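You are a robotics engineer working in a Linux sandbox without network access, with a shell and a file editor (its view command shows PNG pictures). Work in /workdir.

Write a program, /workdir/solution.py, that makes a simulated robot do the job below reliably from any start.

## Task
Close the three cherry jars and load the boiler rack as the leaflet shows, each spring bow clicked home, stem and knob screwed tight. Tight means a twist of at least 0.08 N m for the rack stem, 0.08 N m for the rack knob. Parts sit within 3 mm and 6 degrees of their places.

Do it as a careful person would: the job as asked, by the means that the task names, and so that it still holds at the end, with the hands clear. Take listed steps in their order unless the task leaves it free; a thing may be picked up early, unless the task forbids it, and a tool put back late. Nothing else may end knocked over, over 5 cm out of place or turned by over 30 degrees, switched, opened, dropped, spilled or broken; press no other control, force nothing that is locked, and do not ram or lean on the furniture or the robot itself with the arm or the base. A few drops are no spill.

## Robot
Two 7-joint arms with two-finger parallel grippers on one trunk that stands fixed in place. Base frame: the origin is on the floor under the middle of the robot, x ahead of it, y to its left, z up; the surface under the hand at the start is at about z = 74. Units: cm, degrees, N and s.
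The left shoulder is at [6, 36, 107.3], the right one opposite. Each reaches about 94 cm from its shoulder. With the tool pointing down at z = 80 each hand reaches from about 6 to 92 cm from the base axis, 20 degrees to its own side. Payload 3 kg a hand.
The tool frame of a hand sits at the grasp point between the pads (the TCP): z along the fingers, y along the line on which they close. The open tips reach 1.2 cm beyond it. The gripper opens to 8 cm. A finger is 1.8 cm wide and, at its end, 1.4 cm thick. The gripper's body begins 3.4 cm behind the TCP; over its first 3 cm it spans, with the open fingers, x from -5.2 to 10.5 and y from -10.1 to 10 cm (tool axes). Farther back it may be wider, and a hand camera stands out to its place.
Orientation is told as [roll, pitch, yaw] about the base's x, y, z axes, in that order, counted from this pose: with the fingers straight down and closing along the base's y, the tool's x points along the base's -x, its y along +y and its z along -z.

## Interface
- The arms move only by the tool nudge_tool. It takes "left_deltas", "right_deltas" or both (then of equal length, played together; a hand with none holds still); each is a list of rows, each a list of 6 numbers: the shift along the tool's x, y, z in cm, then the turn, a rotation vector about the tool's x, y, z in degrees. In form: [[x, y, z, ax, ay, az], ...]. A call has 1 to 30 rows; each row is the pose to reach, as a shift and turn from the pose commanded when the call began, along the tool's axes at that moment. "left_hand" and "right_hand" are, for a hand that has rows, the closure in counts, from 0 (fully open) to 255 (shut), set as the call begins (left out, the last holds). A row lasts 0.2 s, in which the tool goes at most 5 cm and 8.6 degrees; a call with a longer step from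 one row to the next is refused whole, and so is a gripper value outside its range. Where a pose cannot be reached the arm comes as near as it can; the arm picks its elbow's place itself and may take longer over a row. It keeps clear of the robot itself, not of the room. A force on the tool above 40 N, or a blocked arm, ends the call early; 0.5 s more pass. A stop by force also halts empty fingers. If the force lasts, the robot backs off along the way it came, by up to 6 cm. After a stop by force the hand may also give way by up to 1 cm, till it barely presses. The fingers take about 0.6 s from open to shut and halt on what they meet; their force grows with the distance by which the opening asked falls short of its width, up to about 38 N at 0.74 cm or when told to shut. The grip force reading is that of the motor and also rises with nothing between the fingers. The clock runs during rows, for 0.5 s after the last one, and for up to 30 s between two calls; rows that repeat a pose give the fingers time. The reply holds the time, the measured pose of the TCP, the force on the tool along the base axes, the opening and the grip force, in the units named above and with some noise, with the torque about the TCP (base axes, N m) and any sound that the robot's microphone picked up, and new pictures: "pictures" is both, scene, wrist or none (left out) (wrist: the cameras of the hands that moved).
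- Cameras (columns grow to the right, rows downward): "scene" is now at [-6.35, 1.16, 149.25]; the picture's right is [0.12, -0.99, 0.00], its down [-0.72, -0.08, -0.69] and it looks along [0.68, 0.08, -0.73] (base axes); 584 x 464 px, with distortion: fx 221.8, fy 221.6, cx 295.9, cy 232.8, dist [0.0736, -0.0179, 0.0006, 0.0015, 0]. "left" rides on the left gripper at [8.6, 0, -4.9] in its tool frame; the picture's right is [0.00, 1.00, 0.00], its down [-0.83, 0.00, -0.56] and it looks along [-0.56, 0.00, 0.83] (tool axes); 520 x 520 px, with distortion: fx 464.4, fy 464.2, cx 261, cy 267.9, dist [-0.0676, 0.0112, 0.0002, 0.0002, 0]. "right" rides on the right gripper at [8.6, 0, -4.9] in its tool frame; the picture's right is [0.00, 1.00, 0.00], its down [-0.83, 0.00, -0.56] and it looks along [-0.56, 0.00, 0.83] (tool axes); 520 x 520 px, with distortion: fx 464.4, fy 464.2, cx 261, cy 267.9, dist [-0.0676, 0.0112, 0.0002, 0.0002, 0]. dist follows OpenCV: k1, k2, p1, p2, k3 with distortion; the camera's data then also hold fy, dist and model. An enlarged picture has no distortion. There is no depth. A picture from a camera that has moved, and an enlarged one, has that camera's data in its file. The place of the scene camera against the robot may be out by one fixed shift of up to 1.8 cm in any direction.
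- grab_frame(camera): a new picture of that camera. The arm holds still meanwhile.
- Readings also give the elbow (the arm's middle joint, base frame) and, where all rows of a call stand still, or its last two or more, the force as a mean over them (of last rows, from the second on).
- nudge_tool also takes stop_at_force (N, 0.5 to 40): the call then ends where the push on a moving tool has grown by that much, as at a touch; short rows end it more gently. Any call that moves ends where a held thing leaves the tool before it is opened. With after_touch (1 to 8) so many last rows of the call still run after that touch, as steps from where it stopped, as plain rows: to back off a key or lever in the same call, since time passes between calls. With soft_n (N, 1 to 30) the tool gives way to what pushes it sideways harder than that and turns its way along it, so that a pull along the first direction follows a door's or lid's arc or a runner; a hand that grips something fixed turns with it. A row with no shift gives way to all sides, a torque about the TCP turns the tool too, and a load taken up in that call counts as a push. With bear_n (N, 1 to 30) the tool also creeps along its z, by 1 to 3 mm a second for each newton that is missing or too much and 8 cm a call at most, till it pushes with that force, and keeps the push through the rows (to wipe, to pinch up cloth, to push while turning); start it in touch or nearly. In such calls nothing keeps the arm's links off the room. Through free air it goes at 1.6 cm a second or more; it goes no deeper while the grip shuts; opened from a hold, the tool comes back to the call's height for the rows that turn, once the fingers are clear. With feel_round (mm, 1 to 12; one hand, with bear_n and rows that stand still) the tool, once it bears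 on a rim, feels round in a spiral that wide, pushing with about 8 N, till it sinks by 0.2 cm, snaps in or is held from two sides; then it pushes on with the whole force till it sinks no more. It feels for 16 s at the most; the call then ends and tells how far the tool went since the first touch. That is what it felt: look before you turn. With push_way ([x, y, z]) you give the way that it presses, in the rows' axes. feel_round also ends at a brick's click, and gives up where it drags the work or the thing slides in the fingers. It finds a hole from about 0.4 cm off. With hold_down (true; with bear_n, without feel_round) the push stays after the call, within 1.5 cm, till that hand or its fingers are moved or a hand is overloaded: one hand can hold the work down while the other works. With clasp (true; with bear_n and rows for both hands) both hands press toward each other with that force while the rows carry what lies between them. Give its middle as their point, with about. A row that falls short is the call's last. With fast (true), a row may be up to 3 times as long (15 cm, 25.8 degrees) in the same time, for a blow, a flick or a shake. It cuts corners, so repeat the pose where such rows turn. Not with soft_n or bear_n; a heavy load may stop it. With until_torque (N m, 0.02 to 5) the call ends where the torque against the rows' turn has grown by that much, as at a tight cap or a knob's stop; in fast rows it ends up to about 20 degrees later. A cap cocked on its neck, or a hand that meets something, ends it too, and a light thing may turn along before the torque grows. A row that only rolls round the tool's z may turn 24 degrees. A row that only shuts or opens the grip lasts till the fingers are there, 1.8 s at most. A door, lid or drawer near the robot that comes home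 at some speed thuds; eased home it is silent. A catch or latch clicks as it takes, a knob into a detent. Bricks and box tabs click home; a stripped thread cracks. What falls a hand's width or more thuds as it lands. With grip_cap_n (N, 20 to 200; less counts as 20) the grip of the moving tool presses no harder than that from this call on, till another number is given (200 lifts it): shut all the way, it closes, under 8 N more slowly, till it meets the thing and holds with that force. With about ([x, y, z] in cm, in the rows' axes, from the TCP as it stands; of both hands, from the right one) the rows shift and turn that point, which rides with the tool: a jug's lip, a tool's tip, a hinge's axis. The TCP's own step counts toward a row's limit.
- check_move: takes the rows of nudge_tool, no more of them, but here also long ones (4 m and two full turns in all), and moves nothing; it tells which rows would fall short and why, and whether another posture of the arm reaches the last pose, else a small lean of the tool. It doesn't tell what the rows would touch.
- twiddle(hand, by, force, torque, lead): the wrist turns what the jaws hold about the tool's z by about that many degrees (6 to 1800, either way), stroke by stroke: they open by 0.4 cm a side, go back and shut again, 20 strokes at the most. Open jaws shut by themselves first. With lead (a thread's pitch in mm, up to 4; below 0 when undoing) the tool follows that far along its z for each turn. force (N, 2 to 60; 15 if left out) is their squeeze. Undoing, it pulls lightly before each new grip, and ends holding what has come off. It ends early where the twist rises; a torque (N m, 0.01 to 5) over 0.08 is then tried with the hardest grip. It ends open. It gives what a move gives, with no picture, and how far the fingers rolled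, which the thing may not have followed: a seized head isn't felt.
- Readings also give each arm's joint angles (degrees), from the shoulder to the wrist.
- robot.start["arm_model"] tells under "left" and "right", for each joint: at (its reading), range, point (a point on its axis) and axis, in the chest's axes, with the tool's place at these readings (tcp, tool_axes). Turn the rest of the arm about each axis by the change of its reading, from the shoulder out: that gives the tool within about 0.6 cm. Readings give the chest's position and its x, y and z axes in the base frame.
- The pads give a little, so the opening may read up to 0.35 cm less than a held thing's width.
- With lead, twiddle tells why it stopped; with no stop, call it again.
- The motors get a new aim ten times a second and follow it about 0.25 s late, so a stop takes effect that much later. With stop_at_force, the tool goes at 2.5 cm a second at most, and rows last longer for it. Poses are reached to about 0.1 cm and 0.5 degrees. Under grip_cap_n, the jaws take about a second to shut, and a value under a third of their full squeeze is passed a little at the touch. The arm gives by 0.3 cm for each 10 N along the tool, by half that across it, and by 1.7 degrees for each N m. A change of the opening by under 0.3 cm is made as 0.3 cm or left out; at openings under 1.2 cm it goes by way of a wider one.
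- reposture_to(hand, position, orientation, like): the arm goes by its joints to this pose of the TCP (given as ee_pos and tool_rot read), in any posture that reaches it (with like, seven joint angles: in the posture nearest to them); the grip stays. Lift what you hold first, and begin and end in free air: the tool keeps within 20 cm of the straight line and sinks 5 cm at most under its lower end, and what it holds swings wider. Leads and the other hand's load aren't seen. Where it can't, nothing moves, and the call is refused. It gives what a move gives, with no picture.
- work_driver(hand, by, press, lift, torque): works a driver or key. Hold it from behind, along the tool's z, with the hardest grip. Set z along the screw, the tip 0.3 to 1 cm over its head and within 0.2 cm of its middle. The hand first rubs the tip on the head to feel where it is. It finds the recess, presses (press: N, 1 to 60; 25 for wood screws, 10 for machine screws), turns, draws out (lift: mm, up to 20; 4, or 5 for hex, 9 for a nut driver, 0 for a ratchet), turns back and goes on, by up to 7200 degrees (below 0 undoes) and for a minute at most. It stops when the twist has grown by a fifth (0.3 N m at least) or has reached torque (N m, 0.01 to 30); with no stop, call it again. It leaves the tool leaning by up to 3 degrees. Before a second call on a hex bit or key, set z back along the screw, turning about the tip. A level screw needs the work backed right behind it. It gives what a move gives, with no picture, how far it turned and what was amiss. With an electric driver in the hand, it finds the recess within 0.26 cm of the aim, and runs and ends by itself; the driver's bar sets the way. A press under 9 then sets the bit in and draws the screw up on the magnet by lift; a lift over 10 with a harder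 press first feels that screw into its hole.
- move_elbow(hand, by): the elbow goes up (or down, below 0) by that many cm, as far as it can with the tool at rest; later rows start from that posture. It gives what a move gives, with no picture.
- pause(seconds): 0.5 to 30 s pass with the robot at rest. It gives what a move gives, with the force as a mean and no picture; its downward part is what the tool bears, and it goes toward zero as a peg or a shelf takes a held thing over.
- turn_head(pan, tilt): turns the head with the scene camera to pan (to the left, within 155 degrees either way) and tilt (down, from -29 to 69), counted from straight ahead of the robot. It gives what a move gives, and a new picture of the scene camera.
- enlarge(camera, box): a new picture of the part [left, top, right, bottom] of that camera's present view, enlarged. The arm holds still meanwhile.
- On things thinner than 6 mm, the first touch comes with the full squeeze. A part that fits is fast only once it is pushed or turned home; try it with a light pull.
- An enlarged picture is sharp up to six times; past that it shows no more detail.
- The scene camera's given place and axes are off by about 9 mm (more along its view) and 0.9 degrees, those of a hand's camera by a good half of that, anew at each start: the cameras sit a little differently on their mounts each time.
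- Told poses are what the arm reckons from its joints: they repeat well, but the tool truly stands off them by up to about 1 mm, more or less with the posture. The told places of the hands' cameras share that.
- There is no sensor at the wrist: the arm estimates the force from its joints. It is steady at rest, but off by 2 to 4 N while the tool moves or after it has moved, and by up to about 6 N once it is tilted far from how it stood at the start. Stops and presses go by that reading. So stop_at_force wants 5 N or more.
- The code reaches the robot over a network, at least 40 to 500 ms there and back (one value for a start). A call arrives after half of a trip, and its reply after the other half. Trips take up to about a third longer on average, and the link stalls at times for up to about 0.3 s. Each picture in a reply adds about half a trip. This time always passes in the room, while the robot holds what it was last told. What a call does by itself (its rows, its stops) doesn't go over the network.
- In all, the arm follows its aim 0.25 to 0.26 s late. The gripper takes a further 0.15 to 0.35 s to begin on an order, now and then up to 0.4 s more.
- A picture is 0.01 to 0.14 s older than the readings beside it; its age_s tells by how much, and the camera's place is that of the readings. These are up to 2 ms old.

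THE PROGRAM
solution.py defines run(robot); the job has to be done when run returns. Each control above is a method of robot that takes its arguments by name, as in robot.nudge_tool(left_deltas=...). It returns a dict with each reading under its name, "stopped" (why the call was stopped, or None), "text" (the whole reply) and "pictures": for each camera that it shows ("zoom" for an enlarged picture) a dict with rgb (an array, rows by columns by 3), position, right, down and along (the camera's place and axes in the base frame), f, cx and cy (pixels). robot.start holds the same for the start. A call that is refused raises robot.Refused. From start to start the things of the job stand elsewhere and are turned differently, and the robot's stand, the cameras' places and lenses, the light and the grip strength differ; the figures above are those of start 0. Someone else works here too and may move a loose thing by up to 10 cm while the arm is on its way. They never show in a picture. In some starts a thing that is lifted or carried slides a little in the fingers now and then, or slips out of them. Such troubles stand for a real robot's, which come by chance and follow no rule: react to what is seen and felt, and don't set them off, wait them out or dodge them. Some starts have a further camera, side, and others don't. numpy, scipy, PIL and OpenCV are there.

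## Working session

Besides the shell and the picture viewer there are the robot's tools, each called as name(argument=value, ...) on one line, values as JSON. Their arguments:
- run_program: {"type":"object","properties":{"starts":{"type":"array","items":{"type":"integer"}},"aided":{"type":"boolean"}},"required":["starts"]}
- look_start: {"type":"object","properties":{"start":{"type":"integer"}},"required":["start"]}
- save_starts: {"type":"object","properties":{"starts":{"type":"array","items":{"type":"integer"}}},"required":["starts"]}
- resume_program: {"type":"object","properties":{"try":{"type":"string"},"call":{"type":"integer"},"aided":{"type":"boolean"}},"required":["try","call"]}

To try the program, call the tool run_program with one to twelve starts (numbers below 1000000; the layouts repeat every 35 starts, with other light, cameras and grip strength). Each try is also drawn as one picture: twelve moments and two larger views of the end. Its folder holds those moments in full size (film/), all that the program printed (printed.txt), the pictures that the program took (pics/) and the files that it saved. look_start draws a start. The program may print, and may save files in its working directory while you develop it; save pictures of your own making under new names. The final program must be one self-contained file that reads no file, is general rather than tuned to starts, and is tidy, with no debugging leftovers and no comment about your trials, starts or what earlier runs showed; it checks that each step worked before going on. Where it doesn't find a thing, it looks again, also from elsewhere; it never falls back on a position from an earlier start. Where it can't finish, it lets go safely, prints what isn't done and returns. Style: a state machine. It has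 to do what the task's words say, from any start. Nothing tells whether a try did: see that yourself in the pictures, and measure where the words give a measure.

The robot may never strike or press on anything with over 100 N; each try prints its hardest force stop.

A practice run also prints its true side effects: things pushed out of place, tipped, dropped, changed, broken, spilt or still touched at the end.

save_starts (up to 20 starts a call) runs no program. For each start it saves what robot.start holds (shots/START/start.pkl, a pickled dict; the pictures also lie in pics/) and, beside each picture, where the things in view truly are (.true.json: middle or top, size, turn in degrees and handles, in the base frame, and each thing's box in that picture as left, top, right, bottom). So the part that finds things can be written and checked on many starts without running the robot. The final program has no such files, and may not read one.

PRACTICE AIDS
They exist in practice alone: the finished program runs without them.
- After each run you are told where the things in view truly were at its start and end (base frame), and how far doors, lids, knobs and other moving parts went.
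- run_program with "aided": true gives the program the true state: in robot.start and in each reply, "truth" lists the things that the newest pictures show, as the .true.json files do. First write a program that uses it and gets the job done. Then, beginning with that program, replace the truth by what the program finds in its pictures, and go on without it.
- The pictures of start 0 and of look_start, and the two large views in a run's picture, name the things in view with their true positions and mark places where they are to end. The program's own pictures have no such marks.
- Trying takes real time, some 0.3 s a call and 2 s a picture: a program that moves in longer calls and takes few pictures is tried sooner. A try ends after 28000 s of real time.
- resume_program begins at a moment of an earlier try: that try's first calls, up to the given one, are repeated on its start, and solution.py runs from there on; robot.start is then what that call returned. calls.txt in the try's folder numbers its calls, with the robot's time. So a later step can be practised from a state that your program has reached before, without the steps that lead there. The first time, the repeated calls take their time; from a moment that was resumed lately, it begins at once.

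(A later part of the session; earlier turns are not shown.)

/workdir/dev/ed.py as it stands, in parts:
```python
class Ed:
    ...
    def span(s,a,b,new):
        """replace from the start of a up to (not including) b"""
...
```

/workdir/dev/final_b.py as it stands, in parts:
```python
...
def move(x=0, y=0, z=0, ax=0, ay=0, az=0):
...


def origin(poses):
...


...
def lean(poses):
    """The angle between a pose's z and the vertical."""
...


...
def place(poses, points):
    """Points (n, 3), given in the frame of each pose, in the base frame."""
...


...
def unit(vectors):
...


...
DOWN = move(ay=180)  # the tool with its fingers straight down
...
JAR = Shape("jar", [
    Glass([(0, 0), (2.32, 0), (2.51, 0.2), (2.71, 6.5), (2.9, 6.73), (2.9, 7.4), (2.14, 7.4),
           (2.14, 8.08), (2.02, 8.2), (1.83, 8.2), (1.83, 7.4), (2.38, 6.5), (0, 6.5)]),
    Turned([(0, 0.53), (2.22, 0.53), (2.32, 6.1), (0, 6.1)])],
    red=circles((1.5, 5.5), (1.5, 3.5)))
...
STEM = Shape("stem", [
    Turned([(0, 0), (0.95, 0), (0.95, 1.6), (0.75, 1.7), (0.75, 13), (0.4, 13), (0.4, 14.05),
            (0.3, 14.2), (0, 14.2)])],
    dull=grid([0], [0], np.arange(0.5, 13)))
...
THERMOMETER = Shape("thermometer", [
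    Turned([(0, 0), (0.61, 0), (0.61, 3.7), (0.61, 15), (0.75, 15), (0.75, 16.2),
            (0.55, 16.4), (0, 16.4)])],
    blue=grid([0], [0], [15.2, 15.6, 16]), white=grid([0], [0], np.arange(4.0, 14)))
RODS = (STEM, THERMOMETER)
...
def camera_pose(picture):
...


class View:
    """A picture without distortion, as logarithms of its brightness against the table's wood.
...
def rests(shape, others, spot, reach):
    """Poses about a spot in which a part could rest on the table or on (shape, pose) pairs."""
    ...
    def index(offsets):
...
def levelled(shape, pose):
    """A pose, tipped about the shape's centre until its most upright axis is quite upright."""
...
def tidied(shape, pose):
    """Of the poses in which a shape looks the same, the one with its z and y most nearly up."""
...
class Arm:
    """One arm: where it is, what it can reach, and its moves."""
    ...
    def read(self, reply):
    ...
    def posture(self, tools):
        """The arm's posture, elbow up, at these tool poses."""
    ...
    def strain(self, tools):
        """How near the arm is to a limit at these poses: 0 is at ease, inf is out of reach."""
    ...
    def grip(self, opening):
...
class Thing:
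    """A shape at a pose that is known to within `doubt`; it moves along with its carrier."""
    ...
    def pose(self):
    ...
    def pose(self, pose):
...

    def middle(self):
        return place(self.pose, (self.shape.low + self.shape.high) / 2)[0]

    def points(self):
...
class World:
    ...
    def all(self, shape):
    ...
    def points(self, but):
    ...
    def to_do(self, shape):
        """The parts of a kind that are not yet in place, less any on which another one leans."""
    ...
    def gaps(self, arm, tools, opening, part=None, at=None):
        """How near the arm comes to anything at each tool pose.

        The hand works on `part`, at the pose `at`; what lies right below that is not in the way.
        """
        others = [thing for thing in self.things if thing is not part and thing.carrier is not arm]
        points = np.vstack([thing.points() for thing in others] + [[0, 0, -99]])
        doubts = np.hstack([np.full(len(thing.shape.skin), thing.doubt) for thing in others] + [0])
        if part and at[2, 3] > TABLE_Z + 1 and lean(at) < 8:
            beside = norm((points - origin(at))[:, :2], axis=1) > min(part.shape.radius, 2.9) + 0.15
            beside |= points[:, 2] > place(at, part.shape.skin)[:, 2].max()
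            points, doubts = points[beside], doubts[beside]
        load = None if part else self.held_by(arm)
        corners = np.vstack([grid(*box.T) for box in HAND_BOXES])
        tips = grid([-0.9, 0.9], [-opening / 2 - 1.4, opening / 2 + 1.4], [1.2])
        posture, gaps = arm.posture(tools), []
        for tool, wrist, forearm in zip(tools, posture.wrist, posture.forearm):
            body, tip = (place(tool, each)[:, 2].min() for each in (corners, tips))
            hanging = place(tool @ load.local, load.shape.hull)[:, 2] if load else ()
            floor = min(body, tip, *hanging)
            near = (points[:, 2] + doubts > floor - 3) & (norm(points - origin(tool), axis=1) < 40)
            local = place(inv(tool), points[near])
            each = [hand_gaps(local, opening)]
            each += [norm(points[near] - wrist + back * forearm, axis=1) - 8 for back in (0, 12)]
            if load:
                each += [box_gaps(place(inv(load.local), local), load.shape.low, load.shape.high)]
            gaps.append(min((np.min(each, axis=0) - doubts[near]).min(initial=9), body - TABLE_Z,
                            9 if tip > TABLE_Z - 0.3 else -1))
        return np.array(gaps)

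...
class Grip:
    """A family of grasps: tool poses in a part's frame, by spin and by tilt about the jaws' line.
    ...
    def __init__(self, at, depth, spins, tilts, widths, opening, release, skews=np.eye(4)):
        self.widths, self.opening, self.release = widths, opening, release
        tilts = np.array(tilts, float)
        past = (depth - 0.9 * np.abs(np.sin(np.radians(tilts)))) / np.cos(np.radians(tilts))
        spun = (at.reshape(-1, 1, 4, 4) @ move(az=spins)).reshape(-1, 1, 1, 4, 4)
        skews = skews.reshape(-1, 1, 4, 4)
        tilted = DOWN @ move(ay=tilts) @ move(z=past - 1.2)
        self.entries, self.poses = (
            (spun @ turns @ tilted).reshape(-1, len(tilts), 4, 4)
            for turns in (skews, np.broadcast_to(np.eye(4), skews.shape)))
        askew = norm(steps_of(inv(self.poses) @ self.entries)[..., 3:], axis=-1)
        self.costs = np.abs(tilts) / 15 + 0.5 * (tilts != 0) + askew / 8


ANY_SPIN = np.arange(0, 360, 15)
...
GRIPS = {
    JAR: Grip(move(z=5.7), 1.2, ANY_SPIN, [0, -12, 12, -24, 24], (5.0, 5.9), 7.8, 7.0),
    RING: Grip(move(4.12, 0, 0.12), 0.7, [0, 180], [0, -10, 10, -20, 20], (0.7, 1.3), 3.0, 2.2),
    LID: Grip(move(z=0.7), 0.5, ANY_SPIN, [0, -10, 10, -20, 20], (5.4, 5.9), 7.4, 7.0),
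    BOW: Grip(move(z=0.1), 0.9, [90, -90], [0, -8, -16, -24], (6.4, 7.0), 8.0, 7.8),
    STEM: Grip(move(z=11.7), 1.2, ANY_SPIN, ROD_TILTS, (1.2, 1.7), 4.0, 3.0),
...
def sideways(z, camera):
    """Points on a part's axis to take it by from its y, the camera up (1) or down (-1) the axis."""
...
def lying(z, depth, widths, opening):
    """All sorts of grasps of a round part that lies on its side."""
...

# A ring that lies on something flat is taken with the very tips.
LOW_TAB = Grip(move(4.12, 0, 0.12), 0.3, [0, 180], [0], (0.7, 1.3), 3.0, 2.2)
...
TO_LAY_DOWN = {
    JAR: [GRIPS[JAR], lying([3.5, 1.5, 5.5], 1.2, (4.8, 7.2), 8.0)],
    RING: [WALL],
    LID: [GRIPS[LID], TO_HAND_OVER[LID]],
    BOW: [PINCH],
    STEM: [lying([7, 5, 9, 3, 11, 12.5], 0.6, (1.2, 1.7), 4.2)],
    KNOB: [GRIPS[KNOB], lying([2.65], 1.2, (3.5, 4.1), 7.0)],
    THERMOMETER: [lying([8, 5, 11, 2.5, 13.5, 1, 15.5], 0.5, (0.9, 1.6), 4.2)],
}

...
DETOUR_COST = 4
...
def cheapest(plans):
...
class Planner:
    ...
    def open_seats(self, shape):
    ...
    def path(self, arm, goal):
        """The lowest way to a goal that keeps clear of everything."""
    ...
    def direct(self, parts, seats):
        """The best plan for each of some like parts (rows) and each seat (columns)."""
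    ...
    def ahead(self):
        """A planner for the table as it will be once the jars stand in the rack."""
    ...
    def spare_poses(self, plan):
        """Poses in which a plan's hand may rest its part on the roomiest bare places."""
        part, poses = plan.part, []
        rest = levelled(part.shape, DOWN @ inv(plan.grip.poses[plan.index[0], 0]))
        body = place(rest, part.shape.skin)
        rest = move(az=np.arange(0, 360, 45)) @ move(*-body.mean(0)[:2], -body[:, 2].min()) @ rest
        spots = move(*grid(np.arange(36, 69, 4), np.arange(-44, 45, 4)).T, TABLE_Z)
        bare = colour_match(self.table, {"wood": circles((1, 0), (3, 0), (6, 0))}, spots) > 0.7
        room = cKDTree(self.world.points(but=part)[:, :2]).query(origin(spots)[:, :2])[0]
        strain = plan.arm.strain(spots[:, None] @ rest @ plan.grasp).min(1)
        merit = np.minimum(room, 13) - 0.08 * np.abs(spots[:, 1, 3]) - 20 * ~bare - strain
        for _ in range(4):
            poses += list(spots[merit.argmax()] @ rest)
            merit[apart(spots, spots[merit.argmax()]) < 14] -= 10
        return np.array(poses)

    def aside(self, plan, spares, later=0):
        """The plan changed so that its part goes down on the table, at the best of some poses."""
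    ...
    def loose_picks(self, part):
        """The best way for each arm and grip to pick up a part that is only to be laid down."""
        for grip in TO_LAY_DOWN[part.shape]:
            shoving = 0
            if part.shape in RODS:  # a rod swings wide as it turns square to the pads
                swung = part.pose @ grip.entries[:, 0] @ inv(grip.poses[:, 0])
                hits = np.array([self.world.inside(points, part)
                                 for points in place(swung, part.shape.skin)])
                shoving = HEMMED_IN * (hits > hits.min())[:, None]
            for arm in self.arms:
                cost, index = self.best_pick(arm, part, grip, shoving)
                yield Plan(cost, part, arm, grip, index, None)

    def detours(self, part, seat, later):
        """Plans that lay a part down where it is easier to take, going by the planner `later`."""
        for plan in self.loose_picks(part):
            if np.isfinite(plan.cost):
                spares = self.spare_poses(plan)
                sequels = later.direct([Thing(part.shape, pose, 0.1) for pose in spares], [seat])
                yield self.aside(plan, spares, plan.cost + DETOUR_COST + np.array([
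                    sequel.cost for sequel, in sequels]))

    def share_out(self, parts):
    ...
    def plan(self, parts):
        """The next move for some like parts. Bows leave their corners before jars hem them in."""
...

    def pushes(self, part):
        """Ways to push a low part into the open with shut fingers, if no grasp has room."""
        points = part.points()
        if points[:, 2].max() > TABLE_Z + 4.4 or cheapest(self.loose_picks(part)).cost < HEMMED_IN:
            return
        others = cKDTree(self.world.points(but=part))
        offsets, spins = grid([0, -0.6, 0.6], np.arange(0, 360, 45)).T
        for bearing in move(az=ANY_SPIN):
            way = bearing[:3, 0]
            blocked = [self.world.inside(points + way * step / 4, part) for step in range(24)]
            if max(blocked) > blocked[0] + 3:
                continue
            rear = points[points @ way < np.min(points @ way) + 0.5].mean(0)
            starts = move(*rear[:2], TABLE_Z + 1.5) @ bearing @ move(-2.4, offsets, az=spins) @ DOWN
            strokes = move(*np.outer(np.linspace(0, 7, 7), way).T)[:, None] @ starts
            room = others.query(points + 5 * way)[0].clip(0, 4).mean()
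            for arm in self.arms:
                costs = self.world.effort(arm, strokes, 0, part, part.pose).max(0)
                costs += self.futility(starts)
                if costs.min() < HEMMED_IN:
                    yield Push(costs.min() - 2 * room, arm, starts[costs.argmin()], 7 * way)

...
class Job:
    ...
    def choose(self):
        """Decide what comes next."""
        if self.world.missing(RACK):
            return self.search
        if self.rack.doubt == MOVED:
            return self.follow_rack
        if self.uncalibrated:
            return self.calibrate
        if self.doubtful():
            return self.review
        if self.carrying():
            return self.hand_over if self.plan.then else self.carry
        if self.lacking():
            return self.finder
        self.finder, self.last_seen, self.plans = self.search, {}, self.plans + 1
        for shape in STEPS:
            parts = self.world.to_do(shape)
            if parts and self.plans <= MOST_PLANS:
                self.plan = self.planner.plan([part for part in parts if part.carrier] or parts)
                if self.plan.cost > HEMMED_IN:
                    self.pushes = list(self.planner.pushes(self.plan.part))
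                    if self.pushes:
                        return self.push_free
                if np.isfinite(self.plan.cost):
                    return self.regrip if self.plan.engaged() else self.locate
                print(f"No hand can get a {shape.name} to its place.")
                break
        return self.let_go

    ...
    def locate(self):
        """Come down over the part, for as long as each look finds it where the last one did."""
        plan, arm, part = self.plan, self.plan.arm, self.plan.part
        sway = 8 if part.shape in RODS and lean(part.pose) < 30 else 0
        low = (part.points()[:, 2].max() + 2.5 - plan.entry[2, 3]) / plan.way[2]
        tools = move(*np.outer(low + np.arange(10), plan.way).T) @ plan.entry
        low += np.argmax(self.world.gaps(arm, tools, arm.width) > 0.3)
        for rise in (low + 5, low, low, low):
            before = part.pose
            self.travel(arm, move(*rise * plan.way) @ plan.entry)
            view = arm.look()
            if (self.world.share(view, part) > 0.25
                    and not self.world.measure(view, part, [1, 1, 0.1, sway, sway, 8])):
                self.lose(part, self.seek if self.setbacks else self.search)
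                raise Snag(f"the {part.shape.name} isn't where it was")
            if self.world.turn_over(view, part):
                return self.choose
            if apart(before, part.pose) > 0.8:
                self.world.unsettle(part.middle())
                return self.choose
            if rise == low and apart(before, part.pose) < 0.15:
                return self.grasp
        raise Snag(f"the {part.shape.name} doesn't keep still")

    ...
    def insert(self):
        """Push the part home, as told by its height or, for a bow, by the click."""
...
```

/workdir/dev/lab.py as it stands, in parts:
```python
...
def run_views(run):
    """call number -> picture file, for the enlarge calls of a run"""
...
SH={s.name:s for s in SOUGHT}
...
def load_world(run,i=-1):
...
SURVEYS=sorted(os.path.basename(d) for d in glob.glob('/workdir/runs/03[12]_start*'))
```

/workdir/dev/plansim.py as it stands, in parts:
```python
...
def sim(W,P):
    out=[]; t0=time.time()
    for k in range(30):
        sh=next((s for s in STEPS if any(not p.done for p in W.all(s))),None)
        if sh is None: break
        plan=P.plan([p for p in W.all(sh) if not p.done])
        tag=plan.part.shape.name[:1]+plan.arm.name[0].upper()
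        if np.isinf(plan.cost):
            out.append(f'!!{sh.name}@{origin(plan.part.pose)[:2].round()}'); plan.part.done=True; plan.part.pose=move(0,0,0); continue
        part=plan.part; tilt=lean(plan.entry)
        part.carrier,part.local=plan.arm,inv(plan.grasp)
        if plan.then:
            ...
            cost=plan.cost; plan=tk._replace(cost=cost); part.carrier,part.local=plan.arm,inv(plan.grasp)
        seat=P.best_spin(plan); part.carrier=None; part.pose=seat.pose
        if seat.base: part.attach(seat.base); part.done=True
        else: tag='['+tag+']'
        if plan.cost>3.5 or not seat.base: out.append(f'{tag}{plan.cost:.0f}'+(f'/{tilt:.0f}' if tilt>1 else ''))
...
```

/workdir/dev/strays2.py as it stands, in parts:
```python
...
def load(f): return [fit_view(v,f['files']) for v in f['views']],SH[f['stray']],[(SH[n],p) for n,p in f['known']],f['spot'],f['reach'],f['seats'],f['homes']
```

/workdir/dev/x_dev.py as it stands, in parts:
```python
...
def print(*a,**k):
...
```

```bash
cd /workdir; cat > dev/w2.py <<'E'
exec(open('/workdir/dev/plansim.py').read().split("if __name__")[0])
TRUE={30:{'jar':[(55.4,43.7),(77.2,46.9),(93.6,31.9)],'thermometer':[(76.3,35.3)],'stem':[(76.5,21.3)],'knob':[(76.4,28.3)],'holder':[(76.4,28.3)]},
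      31:{'jar':[(88.6,23.2),(65.1,-5),(38.2,26.1)],'thermometer':[(77.9,23.6)],'stem':[(76.3,9.7)],'knob':[(77.1,16.6)],'holder':[(77.1,16.6)]}}
def world_new(s):
    things,(l,c,f,ce)=pickle.load(open(f'/workdir/dev/world{s}.pkl','rb'))
    _,arms=load_world(SURVEYS[0]); W=World([Thing(SH[n],p,.1) for n,p,d in things])
    for t in W.things:
        for xy in TRUE.get(s,{}).get(t.shape.name,[]):
            if norm(origin(t.pose)[:2]-xy)<3: t.pose=move(*(xy-origin(t.pose)[:2]))@t.pose
    for a in arms: a.pose=a.aim=a.park; a.roll=a.mid_roll+a.posture(a.park).roll
    P=Planner(W,arms); P.table=View(l.astype(np.float32),c,f,ce)
    return W,P
E
cat > /tmp/s3.py <<'E'
exec(open('/workdir/dev/w2.py').read())
for s in (30,31):
    W,P=world_new(s); jar=max(W.all(JAR),key=lambda t:t.pose[0,3]); W.things=[t for t in W.things if t.shape is not JAR or t is jar]
    arm=P.arms[0]; print(s,origin(jar.pose),arm.shoulder)
    for name,z,depth in (('body',5.7,1.2),('flange',7.05,.7),('neck',7.85,.4)):
        tilts=np.arange(-60,61,6)
        g=Grip(move(z=z),depth,np.arange(0,360,7.5),tilts,(0,1),7.4 if z<7.5 else 6,7)
        tools=(jar.pose@g.entries).reshape(-1,4,4)
        st=np.maximum(arm.strain(tools),arm.strain(move(z=5)@tools)); ok=np.isfinite(st)
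        gp=np.full(len(tools),-9.); gp[ok]=W.gaps(arm,tools[ok],g.opening,jar,jar.pose)
        for i in np.argsort(-gp)[:5]:
            po=arm.posture(tools[i]); d=-tools[i][:3,2]
            print(' ',name,'gap %.2f strain %.1f'%(gp[i],st[i]),'tilt',tilts[i%len(tilts)],'lean az %.0f'%np.degrees(np.arctan2(d[1],d[0])),'tcp',origin(tools[i]),'wrist',po.wrist,'span %.1f roll %.0f bend %.0f'%(po.span,po.roll,po.bend))
E
python3 /tmp/s3.py
```

```text
30 [93.6 31.9 74. ] [  5.99  36.01 107.31]
  body gap -1.42 strain 0.8 tilt 60 lean az -143 tcp [93.35 31.71 79.88] wrist [75.14 28.08 93.17] span 70.0 roll -24 bend 37
  body gap -2.04 strain 0.9 tilt 54 lean az -143 tcp [93.35 31.7  79.93] wrist [75.38 28.79 93.72] span 70.2 roll -34 bend 35
  body gap -2.04 strain 1.5 tilt -54 lean az -143 tcp [93.35 31.7  79.93] wrist [75.38 28.79 93.72] span 70.2 roll 146 bend 35
  body gap -2.25 strain 1.4 tilt 42 lean az -143 tcp [93.39 31.74 79.99] wrist [75.91 29.19 94.47] span 71.1 roll -57 bend 37
  body gap -2.25 strain 1.4 tilt -42 lean az -143 tcp [93.39 31.74 79.99] wrist [75.91 29.19 94.47] span 71.1 roll 123 bend 37
  flange gap -0.25 strain 0.5 tilt 60 lean az -143 tcp [92.67 31.18 81.73] wrist [74.66 27.55 95.29] span 69.0 roll -22 bend 37
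  flange gap -0.31 strain 1.3 tilt 48 lean az -135 tcp [92.99 31.29 81.82] wrist [75.85 26.59 96.15] span 70.9 roll -43 bend 43
  flange gap -0.31 strain 1.3 tilt -48 lean az -135 tcp [92.99 31.29 81.82] wrist [75.85 26.59 96.15] span 70.9 roll 137 bend 43
  flange gap -0.69 strain 1.4 tilt 36 lean az -143 tcp [93.14 31.55 81.85] wrist [76.26 28.91 97.  ] span 71.2 roll -67 bend 40
  flange gap -0.69 strain 1.4 tilt -36 lean az -143 tcp [93.14 31.55 81.85] wrist [76.26 28.91 97.  ] span 71.2 roll 113 bend 40
  neck gap 1.21 strain 1.4 tilt 42 lean az -135 tcp [92.9  31.2  82.94] wrist [76.19 26.84 97.88] span 71.1 roll -52 bend 45
  neck gap 1.21 strain 1.4 tilt -42 lean az -135 tcp [92.9  31.2  82.94] wrist [76.19 26.84 97.88] span 71.1 roll 128 bend 45
  neck gap 0.55 strain 1.1 tilt -48 lean az -135 tcp [92.76 31.06 82.92] wrist [75.68 26.41 97.35] span 70.5 roll 138 bend 43
  neck gap 0.55 strain 1.1 tilt 48 lean az -135 tcp [92.76 31.06 82.92] wrist [75.68 26.41 97.35] span 70.5 roll -42 bend 43
  neck gap 0.14 strain 1.2 tilt 36 lean az -143 tcp [92.97 31.41 82.95] wrist [76.12 28.84 98.15] span 70.8 roll -66 bend 40
31 [88.6 23.2 74. ] [  5.99  36.01 107.31]
  body gap -0.56 strain 1.5 tilt 54 lean az 105 tcp [88.52 23.51 79.93] wrist [76.45 36.25 94.54] span 71.2 roll 117 bend 62
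  body gap -0.56 strain 1.5 tilt 48 lean az 105 tcp [88.52 23.49 79.97] wrist [76.57 35.06 95.62] span 71.2 roll 121 bend 60
  body gap -0.56 strain 1.5 tilt -48 lean az 105 tcp [88.52 23.49 79.97] wrist [76.57 35.06 95.62] span 71.2 roll -59 bend 60
  body gap -0.68 strain 1.5 tilt -54 lean az 105 tcp [88.52 23.51 79.93] wrist [76.45 36.25 94.54] span 71.2 roll -63 bend 62
  body gap -0.95 strain 1.1 tilt -24 lean az 120 tcp [88.54 23.3  79.96] wrist [75.72 28.99 97.98] span 70.6 roll -25 bend 48
  flange gap 0.56 strain 1.4 tilt -12 lean az 150 tcp [88.48 23.27 81.71] wrist [ 76.07  26.15 100.66] span 71.1 roll 20 bend 53
  flange gap 0.43 strain 1.3 tilt -12 lean az 158 tcp [88.47 23.25 81.71] wrist [ 75.85  25.82 100.56] span 70.9 roll 29 bend 52
  flange gap 0.43 strain 2.2 tilt 12 lean az 158 tcp [88.47 23.25 81.71] wrist [ 75.85  25.82 100.56] span 70.9 roll -151 bend 52
  flange gap 0.36 strain 1.4 tilt -12 lean az -165 tcp [88.46 23.16 81.71] wrist [ 75.82  24.04 100.7 ] span 71.1 roll 73 bend 54
  flange gap 0.36 strain 1.4 tilt 12 lean az -165 tcp [88.46 23.16 81.71] wrist [ 75.82  24.04 100.7 ] span 71.1 roll -107 bend 54
  neck gap 1.80 strain 1.4 tilt -12 lean az 143 tcp [88.44 23.32 82.81] wrist [ 76.31  26.52 101.89] span 71.2 roll 12 bend 55
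  neck gap 1.63 strain 1.3 tilt -12 lean az 150 tcp [88.42 23.3  82.81] wrist [ 76.01  26.19 101.76] span 70.9 roll 20 bend 53
  neck gap 1.55 strain 1.5 tilt -12 lean az -157 tcp [88.41 23.12 82.81] wrist [ 75.96  23.61 101.95] span 71.3 roll 81 bend 56
  neck gap 1.55 strain 1.5 tilt 12 lean az -157 tcp [88.41 23.12 82.81] wrist [ 75.96  23.61 101.95] span 71.3 roll -99 bend 56
  neck gap 1.50 strain 2.1 tilt 12 lean az 158 tcp [88.41 23.28 82.81] wrist [ 75.79  25.85 101.66] span 70.8 roll -151 bend 52
```

```bash
cd /workdir; cat > /tmp/s4.py <<'E'
exec(open('/workdir/dev/lab.py').read())
ims=[]
for s in (0,4,9,12):
    st=pickle.load(open(f'shots/{s}/start.pkl','rb'))
    class R: start=st
    pic=st['pictures']['scene']; im=cv2.resize(pic['rgb'][...,::-1],None,fx=2,fy=2,interpolation=cv2.INTER_CUBIC).copy()
    C=camera_pose(pic); K=np.array([[pic['f'],0,pic['cx']],[0,pic.get('fy',pic['f']),pic['cy']],[0,0,1]])
    def pr(P):
        q=place(inv(C),P); return cv2.projectPoints(q,np.zeros(3),np.zeros(3),K,np.array(pic['dist'],float))[0][:,0]*2+.5
    for n in ('left','right'):
        a=Arm(R,n); m=st['arm_model'][n]
        w=np.add(st['chest position'],m['point'][5]); ax=np.array(m['axis'][5]); fa=np.array(m['axis'][4]); po=a.posture(a.pose)
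        print(s,n,w,po.wrist,ax,np.cross(po.forearm,a.pose[:3,2])/norm(np.cross(po.forearm,a.pose[:3,2])),fa,po.forearm)
        u=unit(np.cross(ax,fa))
        for d,col in ((-13,(255,0,0)),(-4.4,(255,255,0)),(4.4,(0,255,0)),(13,(0,0,255))):
            t=np.linspace(0,2*np.pi,40)[:,None]
            P=po.wrist+d*ax+5*(np.cos(t)*fa+np.sin(t)*u)
            cv2.polylines(im,[pr(P).round().astype(np.int32)],True,col,1,cv2.LINE_AA)
    ims.append(im[:480,150:1050])
cv2.imwrite('/tmp/a.png',np.vstack([np.hstack(ims[:2]),np.hstack(ims[2:])]))
E
python3 /tmp/s4.py
```

```text
0 left [ 57.91  21.49 124.51] [ 57.88  21.34 124.88] [0.29 0.96 0.  ] [0.27 0.96 0.  ] [-0.84  0.25  0.48] [ 0.85 -0.24 -0.47]
0 right [ 47.13 -29.09 119.04] [ 47.15 -29.11 119.42] [-0.16  0.99  0.  ] [-0.16  0.99 -0.  ] [ 0.73  0.12 -0.68] [ 0.73  0.12 -0.67]
4 left [ 47.54   4.97 126.77] [ 47.47   4.86 127.17] [0.61 0.79 0.  ] [0.6 0.8 0. ] [-0.7   0.55  0.45] [ 0.72 -0.54 -0.45]
4 right [ 37.39 -37.83 128.38] [ 37.39 -37.84 128.77] [0.06 1.   0.  ] [0.06 1.   0.  ] [ 0.88 -0.05 -0.47] [ 0.88 -0.05 -0.47]
9 left [ 56.33  27.25 119.14] [ 56.29  27.1  119.5 ] [0.19 0.98 0.  ] [0.17 0.98 0.  ] [-0.78  0.15  0.61] [ 0.79 -0.14 -0.6 ]
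9 right [ 52.37 -25.98 126.38] [ 52.32 -25.96 126.73] [-0.22  0.98 -0.  ] [-0.21  0.98 -0.  ] [ 0.85  0.19 -0.5 ] [ 0.85  0.18 -0.49]
12 left [ 34.12  53.62 125.64] [ 34.11  53.63 126.  ] [-0.53  0.85  0.  ] [-0.53  0.85 -0.  ] [-0.71 -0.45  0.55] [ 0.71  0.45 -0.54]
12 right [ 39.13 -38.09 126.1 ] [ 39.13 -38.14 126.47] [0.07 1.   0.  ] [0.06 1.   0.  ] [ 0.84 -0.06 -0.54] [ 0.85 -0.05 -0.53]
```

View /tmp/a.png

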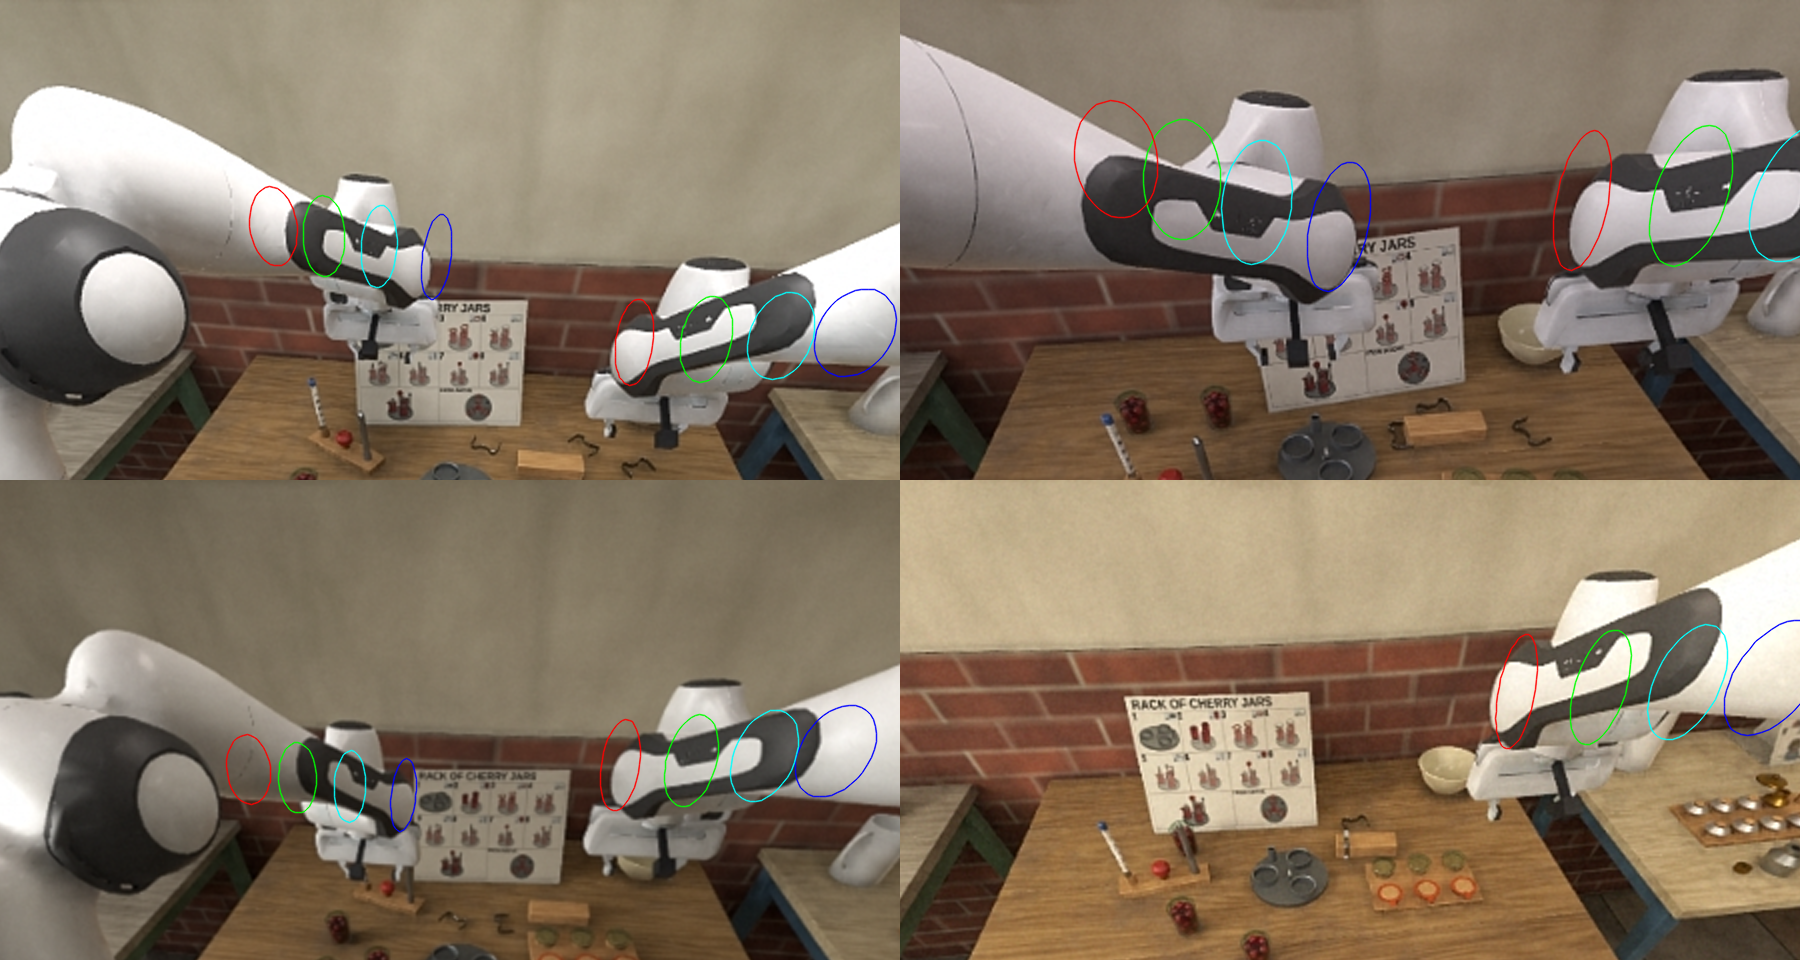

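```bash
cd /workdir; cp -r dev/src dev/src_v9; python3 - <<'E'
import sys; sys.path.insert(0,'/workdir/dev'); from ed import Ed
e=Ed('p5')
e.rep('''        tilted = DOWN @ move(ay=tilts) @ move(z=past - 1.2)
''','''        tilted = DOWN @ move(ay=tilts) @ move(z=past - 1.2)
        self.rests = inv(spun).reshape(-1, 4, 4).repeat(len(skews), 0)  # with the hand's side up
''')
e.rep('''# A ring that lies on something flat''','''def tipping(z, widths):
    """Grasps of an upright rod, from the side and above, in which it can be laid flat."""
    return Grip(move(az=ANY_SPIN) @ sideways(z, -1), 0.85, [0], [45], widths, 4.0, 3.6)


# A ring that lies on something flat''')
e.rep('''    JAR: [GRIPS[JAR], lying([3.5, 1.5, 5.5], 1.2, (4.8, 7.2), 8.0)],
''','''    JAR: [Grip(move(z=5.7), 1.2, ANY_SPIN, np.arange(-48, 49, 12), (5.0, 5.9), 7.8, 7.0),
          lying([3.5, 1.5, 5.5], 1.2, (4.8, 7.2), 8.0)],
''')
e.rep('''(1.2, 1.7), 4.2)],
''','''(1.2, 1.7), 4.2), tipping(10.5, (1.2, 1.7))],
''')
e.rep('''(0.9, 1.6), 4.2)],
''','''(0.9, 1.6), 4.2),
                  tipping(12.5, (0.9, 1.6))],
''')
e.rep('''        part, poses = plan.part, []
        rest = levelled(part.shape, DOWN @ inv(plan.grip.poses[plan.index[0], 0]))
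''','''        part, rest, poses = plan.part, plan.grip.rests[plan.index[0]], []
''')
e.rep('''    def pushes(self, part):''','''    def cleared(self, plan):
        """The plan, or one that first lays down an upright rod that keeps the arm from its part."""
        rods = [thing for shape in RODS for thing in self.world.to_do(shape)
                if lean(thing.pose) < 30 and thing is not plan.part]

        def cost_without(gone):
            rest = World(thing for thing in self.world.things if thing not in gone)
            picks = Planner(rest, self.arms).loose_picks(plan.part)
            return cheapest(picks).cost + 2 * DETOUR_COST * len(gone)

        if plan.cost > 2 * DETOUR_COST:
            for rod in min([[], *([rod] for rod in rods), rods], key=cost_without):
                detours = list(self.detours(rod, self.open_seats(rod.shape)[0], self.ahead()))
                if detours and np.isfinite(cheapest(detours).cost):
                    return cheapest(detours)
        return plan

    def pushes(self, part):''')
e=Ed('p6')
e.rep('''                        return self.push_free
''','''                        return self.push_free
                self.plan = self.planner.cleared(self.plan)
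''')
e=Ed('p4')
e.rep('''        for tool, wrist, forearm in zip(tools, posture.wrist, posture.forearm):
''','''        for tool, wrist, forearm in zip(tools, posture.wrist, posture.forearm):
            housing = wrist + 8 * arm.side * unit(np.cross(tool[:3, 2], forearm))
''')
e.rep('''            each += [norm(points[near] - wrist + back * forearm, axis=1) - 8 for back in (0, 12)]
''','''            each += [norm(points[near] - middle + back * forearm, axis=1) - radius
                     for middle, radius in ((wrist, 8), (housing, 5.3)) for back in (0, 12)]
''')
e=Ed('/workdir/dev/plansim.py')
e.rep("plan=P.plan([p for p in W.all(sh) if not p.done])","plan=P.cleared(P.plan([p for p in W.all(sh) if not p.done]))")
e.rep("tag=plan.part.shape.name[:1]+","tag=plan.part.shape.name[:1]+")
E
grep -n "^def rod\|rod(" dev/src/*.py | head -3
cat > /tmp/s5.py <<'E'
exec(open('/workdir/dev/w2.py').read())
g=TO_LAY_DOWN[THERMOMETER][1]; print(g.poses[0,0],g.rests[0]@g.poses[0,0],sep='\n')
for s in (30,31):
    W,P=world_new(s); print(s,sim(W,P),flush=True)
E
python3 /tmp/s5.py
```

```text
dev/src/p1_shapes.py:110:def rod(radius, low, high, pose=np.eye(4)):
dev/src/p1_shapes.py:192:    rod(9.2, 0, 1.2), rod(1.1, 1.2, 1.8),
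dev/src/p1_shapes.py:241:    block((-9.95, 9.95), (-2.95, 2.95), (0, 2)), rod(0.3, 0, 1.2, PEGS[0]),
[[-0.    1.   -0.    0.  ]
 [ 0.71  0.   -0.71  0.63]
 [-0.71 -0.   -0.71 13.13]
 [ 0.    0.    0.    1.  ]]
[[-0.71  0.   -0.71  0.63]
 [ 0.    1.    0.    0.  ]
 [ 0.71  0.   -0.71  0.63]
 [ 0.    0.    0.    1.  ]]
30 [bL]7/7 [bR]7/6 [tL]37/62 [jL]10/36 rL4 rR5/10  (155s)
31 [tL]7/60 jL4/24 rL4/10 rR5/10 rR8/10  (139s)
```

```bash
cd /workdir; cat > /tmp/s6.py <<'E'
exec(open('/workdir/dev/w2.py').read())
for s in (30,31):
    W,P=world_new(s); th=W.all(THERMOMETER)[0]
    jar=max(W.all(JAR),key=lambda t:t.pose[0,3]); W.things=[t for t in W.things if t.shape is not JAR or t is jar]
    for p in P.loose_picks(th): print(s,p.arm.name,'%.1f'%p.cost,p.index,'%.0f'%lean(p.entry))
    g=TO_LAY_DOWN[THERMOMETER][1]; arm=P.arms[0]; tools=(th.pose@g.entries).reshape(-1,4,4)
    print(np.c_[np.degrees(np.arctan2(-tools[:,1,2],-tools[:,0,2])),arm.strain(tools),W.gaps(arm,tools,4,th,th.pose),arm.posture(tools).roll,arm.posture(tools).bend,arm.posture(tools).span])
    for p in P.detours(th,P.open_seats(THERMOMETER)[0],P.ahead()): print(p.cost,lean(p.entry),origin(p.seat.pose))
E
python3 /tmp/s6.py
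```

```text
30 left 5.3 (np.int64(61), np.int64(1)) 62
30 right inf (np.int64(0), np.int64(0)) 90
30 left 3.6 (np.int64(2), np.int64(0)) 45
30 right inf (np.int64(0), np.int64(0)) 45
[[  90.      0.33    9.    -79.4    70.46   63.2 ]
 [ 105.      0.23    9.    -75.94   57.18   59.12]
 [ 120.      0.14    9.    -73.63   44.34   55.46]
 [ 135.      0.18    9.    -73.36   31.97   52.56]
 [ 150.      0.98    8.86  -77.81   20.29   50.65]
 [ 165.       inf    6.51  -96.96   10.26   49.71]
 [-180.       inf    4.7  -136.      5.61   49.48]
 [-165.       inf    2.98 -175.56   10.91   49.76]
 [-150.       inf    2.1   167.16   21.15   50.76]
 [-135.       inf    3.09  163.27   32.9    52.75]
 [-120.       inf    4.42  163.75   45.32   55.72]
 [-105.       inf    1.38  166.17   58.18   59.42]
 [ -90.       inf   -0.11  169.7    71.51   63.52]
 [ -75.       inf    1.02  173.89   85.68   67.67]
 [ -60.       inf    4.38  177.2   103.64   71.56]
 [ -45.       inf    3.29 -174.29  115.5    74.92]
 [ -30.       inf    2.1  -161.82  120.75   77.52]
 [ -15.       inf    2.79 -148.42  123.98   79.15]
 [  -0.       inf    4.52 -134.46  125.02   79.68]
 [  15.       inf    5.82 -120.52  123.8    79.06]
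 [  30.       inf    7.85 -107.18  120.41   77.35]
 [  45.       inf    9.    -94.79  115.01   74.69]
 [  60.      1.52    8.92  -87.22  101.69   71.28]
 [  75.      0.43    9.    -83.56   84.53   67.35]]
37.18422694280181 61.975679324499424 [37.4  21.4  74.74]
inf 44.999999997125705 [26.66  0.   74.7 ]
31 left 2.8 (np.int64(65), np.int64(2)) 60
31 right inf (np.int64(0), np.int64(0)) 90
31 left 3.7 (np.int64(2), np.int64(0)) 45
31 right inf (np.int64(0), np.int64(0)) 45
[[  90.      0.33    7.52  -74.12   64.17   63.25]
 [ 105.      0.24    7.78  -71.09   50.44   59.4 ]
 [ 120.      0.16    8.19  -69.27   37.28   56.19]
 [ 135.      0.65    8.75  -70.19   24.67   53.89]
 [ 150.       inf    7.65  -80.07   12.95   52.59]
 [ 165.       inf    5.55 -129.62    4.87   52.12]
 [-180.       inf    3.88 -162.42    6.47   52.2 ]
 [-165.       inf    2.31  165.14   16.38   52.89]
 [-150.       inf    2.34  159.43   28.45   54.49]
 [-135.       inf    3.95  159.64   41.25   57.09]
 [-120.       inf    3.13  161.92   54.57   60.53]
 [-105.       inf   -0.04  165.19   68.52   64.5 ]
 [ -90.       inf   -0.17  168.75   83.76   68.67]
 [ -75.       inf    2.71  169.76  105.02   72.71]
 [ -60.       inf    4.15 -179.09  112.79   76.32]
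 [ -45.       inf    2.49 -166.96  118.81   79.26]
 [ -30.       inf    2.22 -153.81  122.89   81.29]
 [ -15.       inf    1.68 -139.91  124.81   82.27]
 [  -0.       inf    1.67 -125.79  124.46   82.09]
 [  15.       inf    1.67 -112.07  121.86   80.78]
 [  30.       inf    2.77  -99.23  117.17   78.45]
 [  45.       inf    4.7   -87.41  110.59   75.28]
 [  60.       inf    6.94  -79.91   97.52   71.51]
 [  75.      0.43    7.49  -77.69   78.87   67.4 ]]
7.1986436316933275 59.99999999525527 [45.4  13.4  74.74]
inf 44.99999999307306 [26.66 16.   74.7 ]
```

```bash
cd /workdir; python3 - <<'E'
import sys; sys.path.insert(0,'/workdir/dev'); from ed import Ed
e=Ed('p5')
e.span('def tipping(z','# A ring that lies on something flat','')
e.rep('''(1.2, 1.7), 4.2), tipping(10.5, (1.2, 1.7))],
''','''(1.2, 1.7), 4.2)],
''')
e.rep('''(0.9, 1.6), 4.2),
                  tipping(12.5, (0.9, 1.6))],
}
''','''(0.9, 1.6), 4.2)],
}
# An upright rod is taken from the side and above, so that the same hand can lay it flat.
TO_TIP_OVER = {shape: Grip(move(az=ANY_SPIN) @ sideways(z, -1), 0.85, [0], [45], (0.9, 1.7), 4, 3.6)
               for shape, z in ((STEM, 10.5), (THERMOMETER, 12.5))}
''')
e.rep('''        for grip in TO_LAY_DOWN[part.shape]:
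            shoving = 0
''','''        for grip in [TO_TIP_OVER[part.shape]] if part.upright_rod() else TO_LAY_DOWN[part.shape]:
            shoving = 0
''')
e.rep('''                sequels = later.direct([Thing(part.shape, pose, 0.1) for pose in spares], [seat])
                yield self.aside(plan, spares, plan.cost + DETOUR_COST + np.array([
                    sequel.cost for sequel, in sequels]))
''','''                laid = [Thing(part.shape, tidied(part.shape, pose), 0.1) for pose in spares]
                sequels = np.array([sequel.cost for sequel, in later.direct(laid, [seat])])
                yield self.aside(plan, spares, plan.cost + DETOUR_COST + sequels)
''')
e.rep('''        rods = [thing for shape in RODS for thing in self.world.to_do(shape)
                if lean(thing.pose) < 30 and thing is not plan.part]
''','''        rods = [thing for thing in self.world.things
                if thing.upright_rod() and not thing.carrier and thing is not plan.part]
''')
Ed('p4').rep('''    def middle(self):''','''    def upright_rod(self):
        return self.shape in RODS and lean(self.pose) < 30

    def middle(self):''')
Ed('p6').rep("sway = 8 if part.shape in RODS and lean(part.pose) < 30 else 0","sway = 8 if part.upright_rod() else 0")
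e=Ed('/workdir/dev/plansim.py')
e.rep("part.carrier=None; part.pose=seat.pose","part.carrier=None; part.pose=seat.pose if seat.base else tidied(part.shape,seat.pose)")
e.rep("else: tag='['+tag+']'","else: tag='['+tag+'>%d,%d]'%tuple(part.middle()[:2])")
E
cat > /tmp/s5.py <<'E'
exec(open('/workdir/dev/w2.py').read())
for s in map(int,sys.argv[1:]):
    W,P=world_new(s); print(s,sim(W,P),flush=True)
E
nproc; python3 /tmp/s5.py 30 & python3 /tmp/s5.py 31; wait
```

```text
2
31 [tL>35,15]9/45 jL4/24 rL4/10 rR5/10 rR8/10  (86s)
30 [bL>35,-23]7/7 [bR>35,15]7/6 [tL>47,27]9/45 [jL>36,-4]10/36 rL4 rR5/10  (119s)
```

```bash
cd /workdir; cat runs/042_start27/printed.txt; python3 - <<'E'
L=[l.split() for l in open('/workdir/runs/042_start27/calls.txt')]
print(' '.join(f"{l[0]}:{l[-1][:3]}" for l in L[440:]))
E
ls runs/042_start27/pics | tail -90 | grep png | tr '\n' ' '
```

```text
locate: the jar isn't where it was
insert: the stem didn't go home
insert: the stem didn't go home
The jars are closed, the rack is loaded.
441:nud 442:nud 443:enl 444:nud 445:nud 446:nud 447:nud 448:nud 449:nud 450:enl 451:nud 452:nud 453:nud 454:enl 455:nud 456:nud 457:enl 458:nud 459:nud 460:nud 461:nud 462:nud 463:nud 464:enl 465:nud 466:enl 467:nud 468:enl 469:nud 470:nud 471:enl 472:mov 473:nud 474:enl 475:nud 476:enl 477:nud 478:nud 479:enl 480:nud 481:enl 482:nud 483:enl 484:nud 485:nud 486:nud 487:nud 488:nud 489:nud 490:enl 491:nud 492:nud 493:enl 494:nud 495:nud 496:twi 497:twi 498:nud 499:nud 500:nud 501:enl 502:nud 503:enl 504:nud 505:enl 506:nud 507:nud 508:nud 509:nud 510:nud 511:nud 512:enl 513:nud 514:nud 515:enl 516:nud 517:nud 518:nud 519:nud 520:nud 521:nud 522:nud 523:nud 524:nud 525:twi 526:twi 527:twi 528:nud 529:nud 530:nud 531:enl 532:nud 533:enl 534:nud 535:enl 536:nud 537:nud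 538:nud 539:nud 540:nud 541:nud 542:nud 543:enl 544:nud 545:nud 546:enl 547:nud 548:nud 549:nud 550:nud 551:nud 552:enl 553:nud 554:nud 555:nud
391_zoom.png 393_zoom.png 402_zoom.png 404_zoom.png 416_zoom.png 419_zoom.png 425_zoom.png 429_zoom.png 431_zoom.png 441_zoom.png 443_zoom.png 455_zoom.png 459_zoom.png 466_zoom.png 469_zoom.png 471_zoom.png 478_zoom.png 481_zoom.png 488_zoom.png 491_zoom.png 498_zoom.png 502_zoom.png 505_zoom.png 512_zoom.png 515_zoom.png 517_zoom.png 520_zoom.png 523_zoom.png 525_zoom.png 528_zoom.png 530_zoom.png 532_zoom.png 540_zoom.png 543_zoom.png 552_zoom.png 554_zoom.png 556_zoom.png 564_zoom.png 567_zoom.png 585_zoom.png 587_zoom.png 589_zoom.png 597_zoom.png 600_zoom.png 606_zoom.png 
```

```bash
cd /workdir; python3 - <<'E'
exec(open('/workdir/dev/lab.py').read())
f=run_views('042_start27'); ns=[n for n in f if 430<n<503]; print(ns)
ims=[]
for n in ns[:20]:
    im=cv2.resize(cv2.imread(f[n]),(380,380),interpolation=cv2.INTER_AREA); cv2.putText(im,str(n),(5,20),0,.7,(0,255,0),2); ims.append(im)
while len(ims)%5: ims.append(ims[0]*0)
cv2.imwrite('/tmp/a.png',np.vstack([np.hstack(ims[k:k+5]) for k in range(0,len(ims),5)]))
E
sed -n 436,465p runs/042_start27/calls.txt | tr '\n' ';'
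```

```text
[431, 434, 440, 443, 450, 454, 457, 464, 466, 468, 471, 474, 476, 479, 481, 483, 490, 493, 501]
436 1225.9 s nudge_tool;437 1227.3 s nudge_tool;438 1229.7 s nudge_tool;439 1234.1 s nudge_tool;440 1234.4 s enlarge;441 1237.1 s nudge_tool;442 1243.1 s nudge_tool;443 1243.3 s enlarge;444 1246.2 s nudge_tool;445 1247.7 s nudge_tool;446 1249.2 s nudge_tool;447 1251.6 s nudge_tool;448 1257.3 s nudge_tool;449 1261.7 s nudge_tool;450 1262.0 s enlarge;451 1263.9 s nudge_tool;452 1270.7 s nudge_tool;453 1272.2 s nudge_tool;454 1272.5 s enlarge;455 1274.3 s nudge_tool;456 1275.7 s nudge_tool;457 1276.0 s enlarge;458 1277.8 s nudge_tool;459 1279.2 s nudge_tool;460 1280.8 s nudge_tool;461 1283.0 s nudge_tool;462 1286.1 s nudge_tool;463 1287.8 s nudge_tool;464 1288.2 s enlarge;465 1293.9 s nudge_tool;
```

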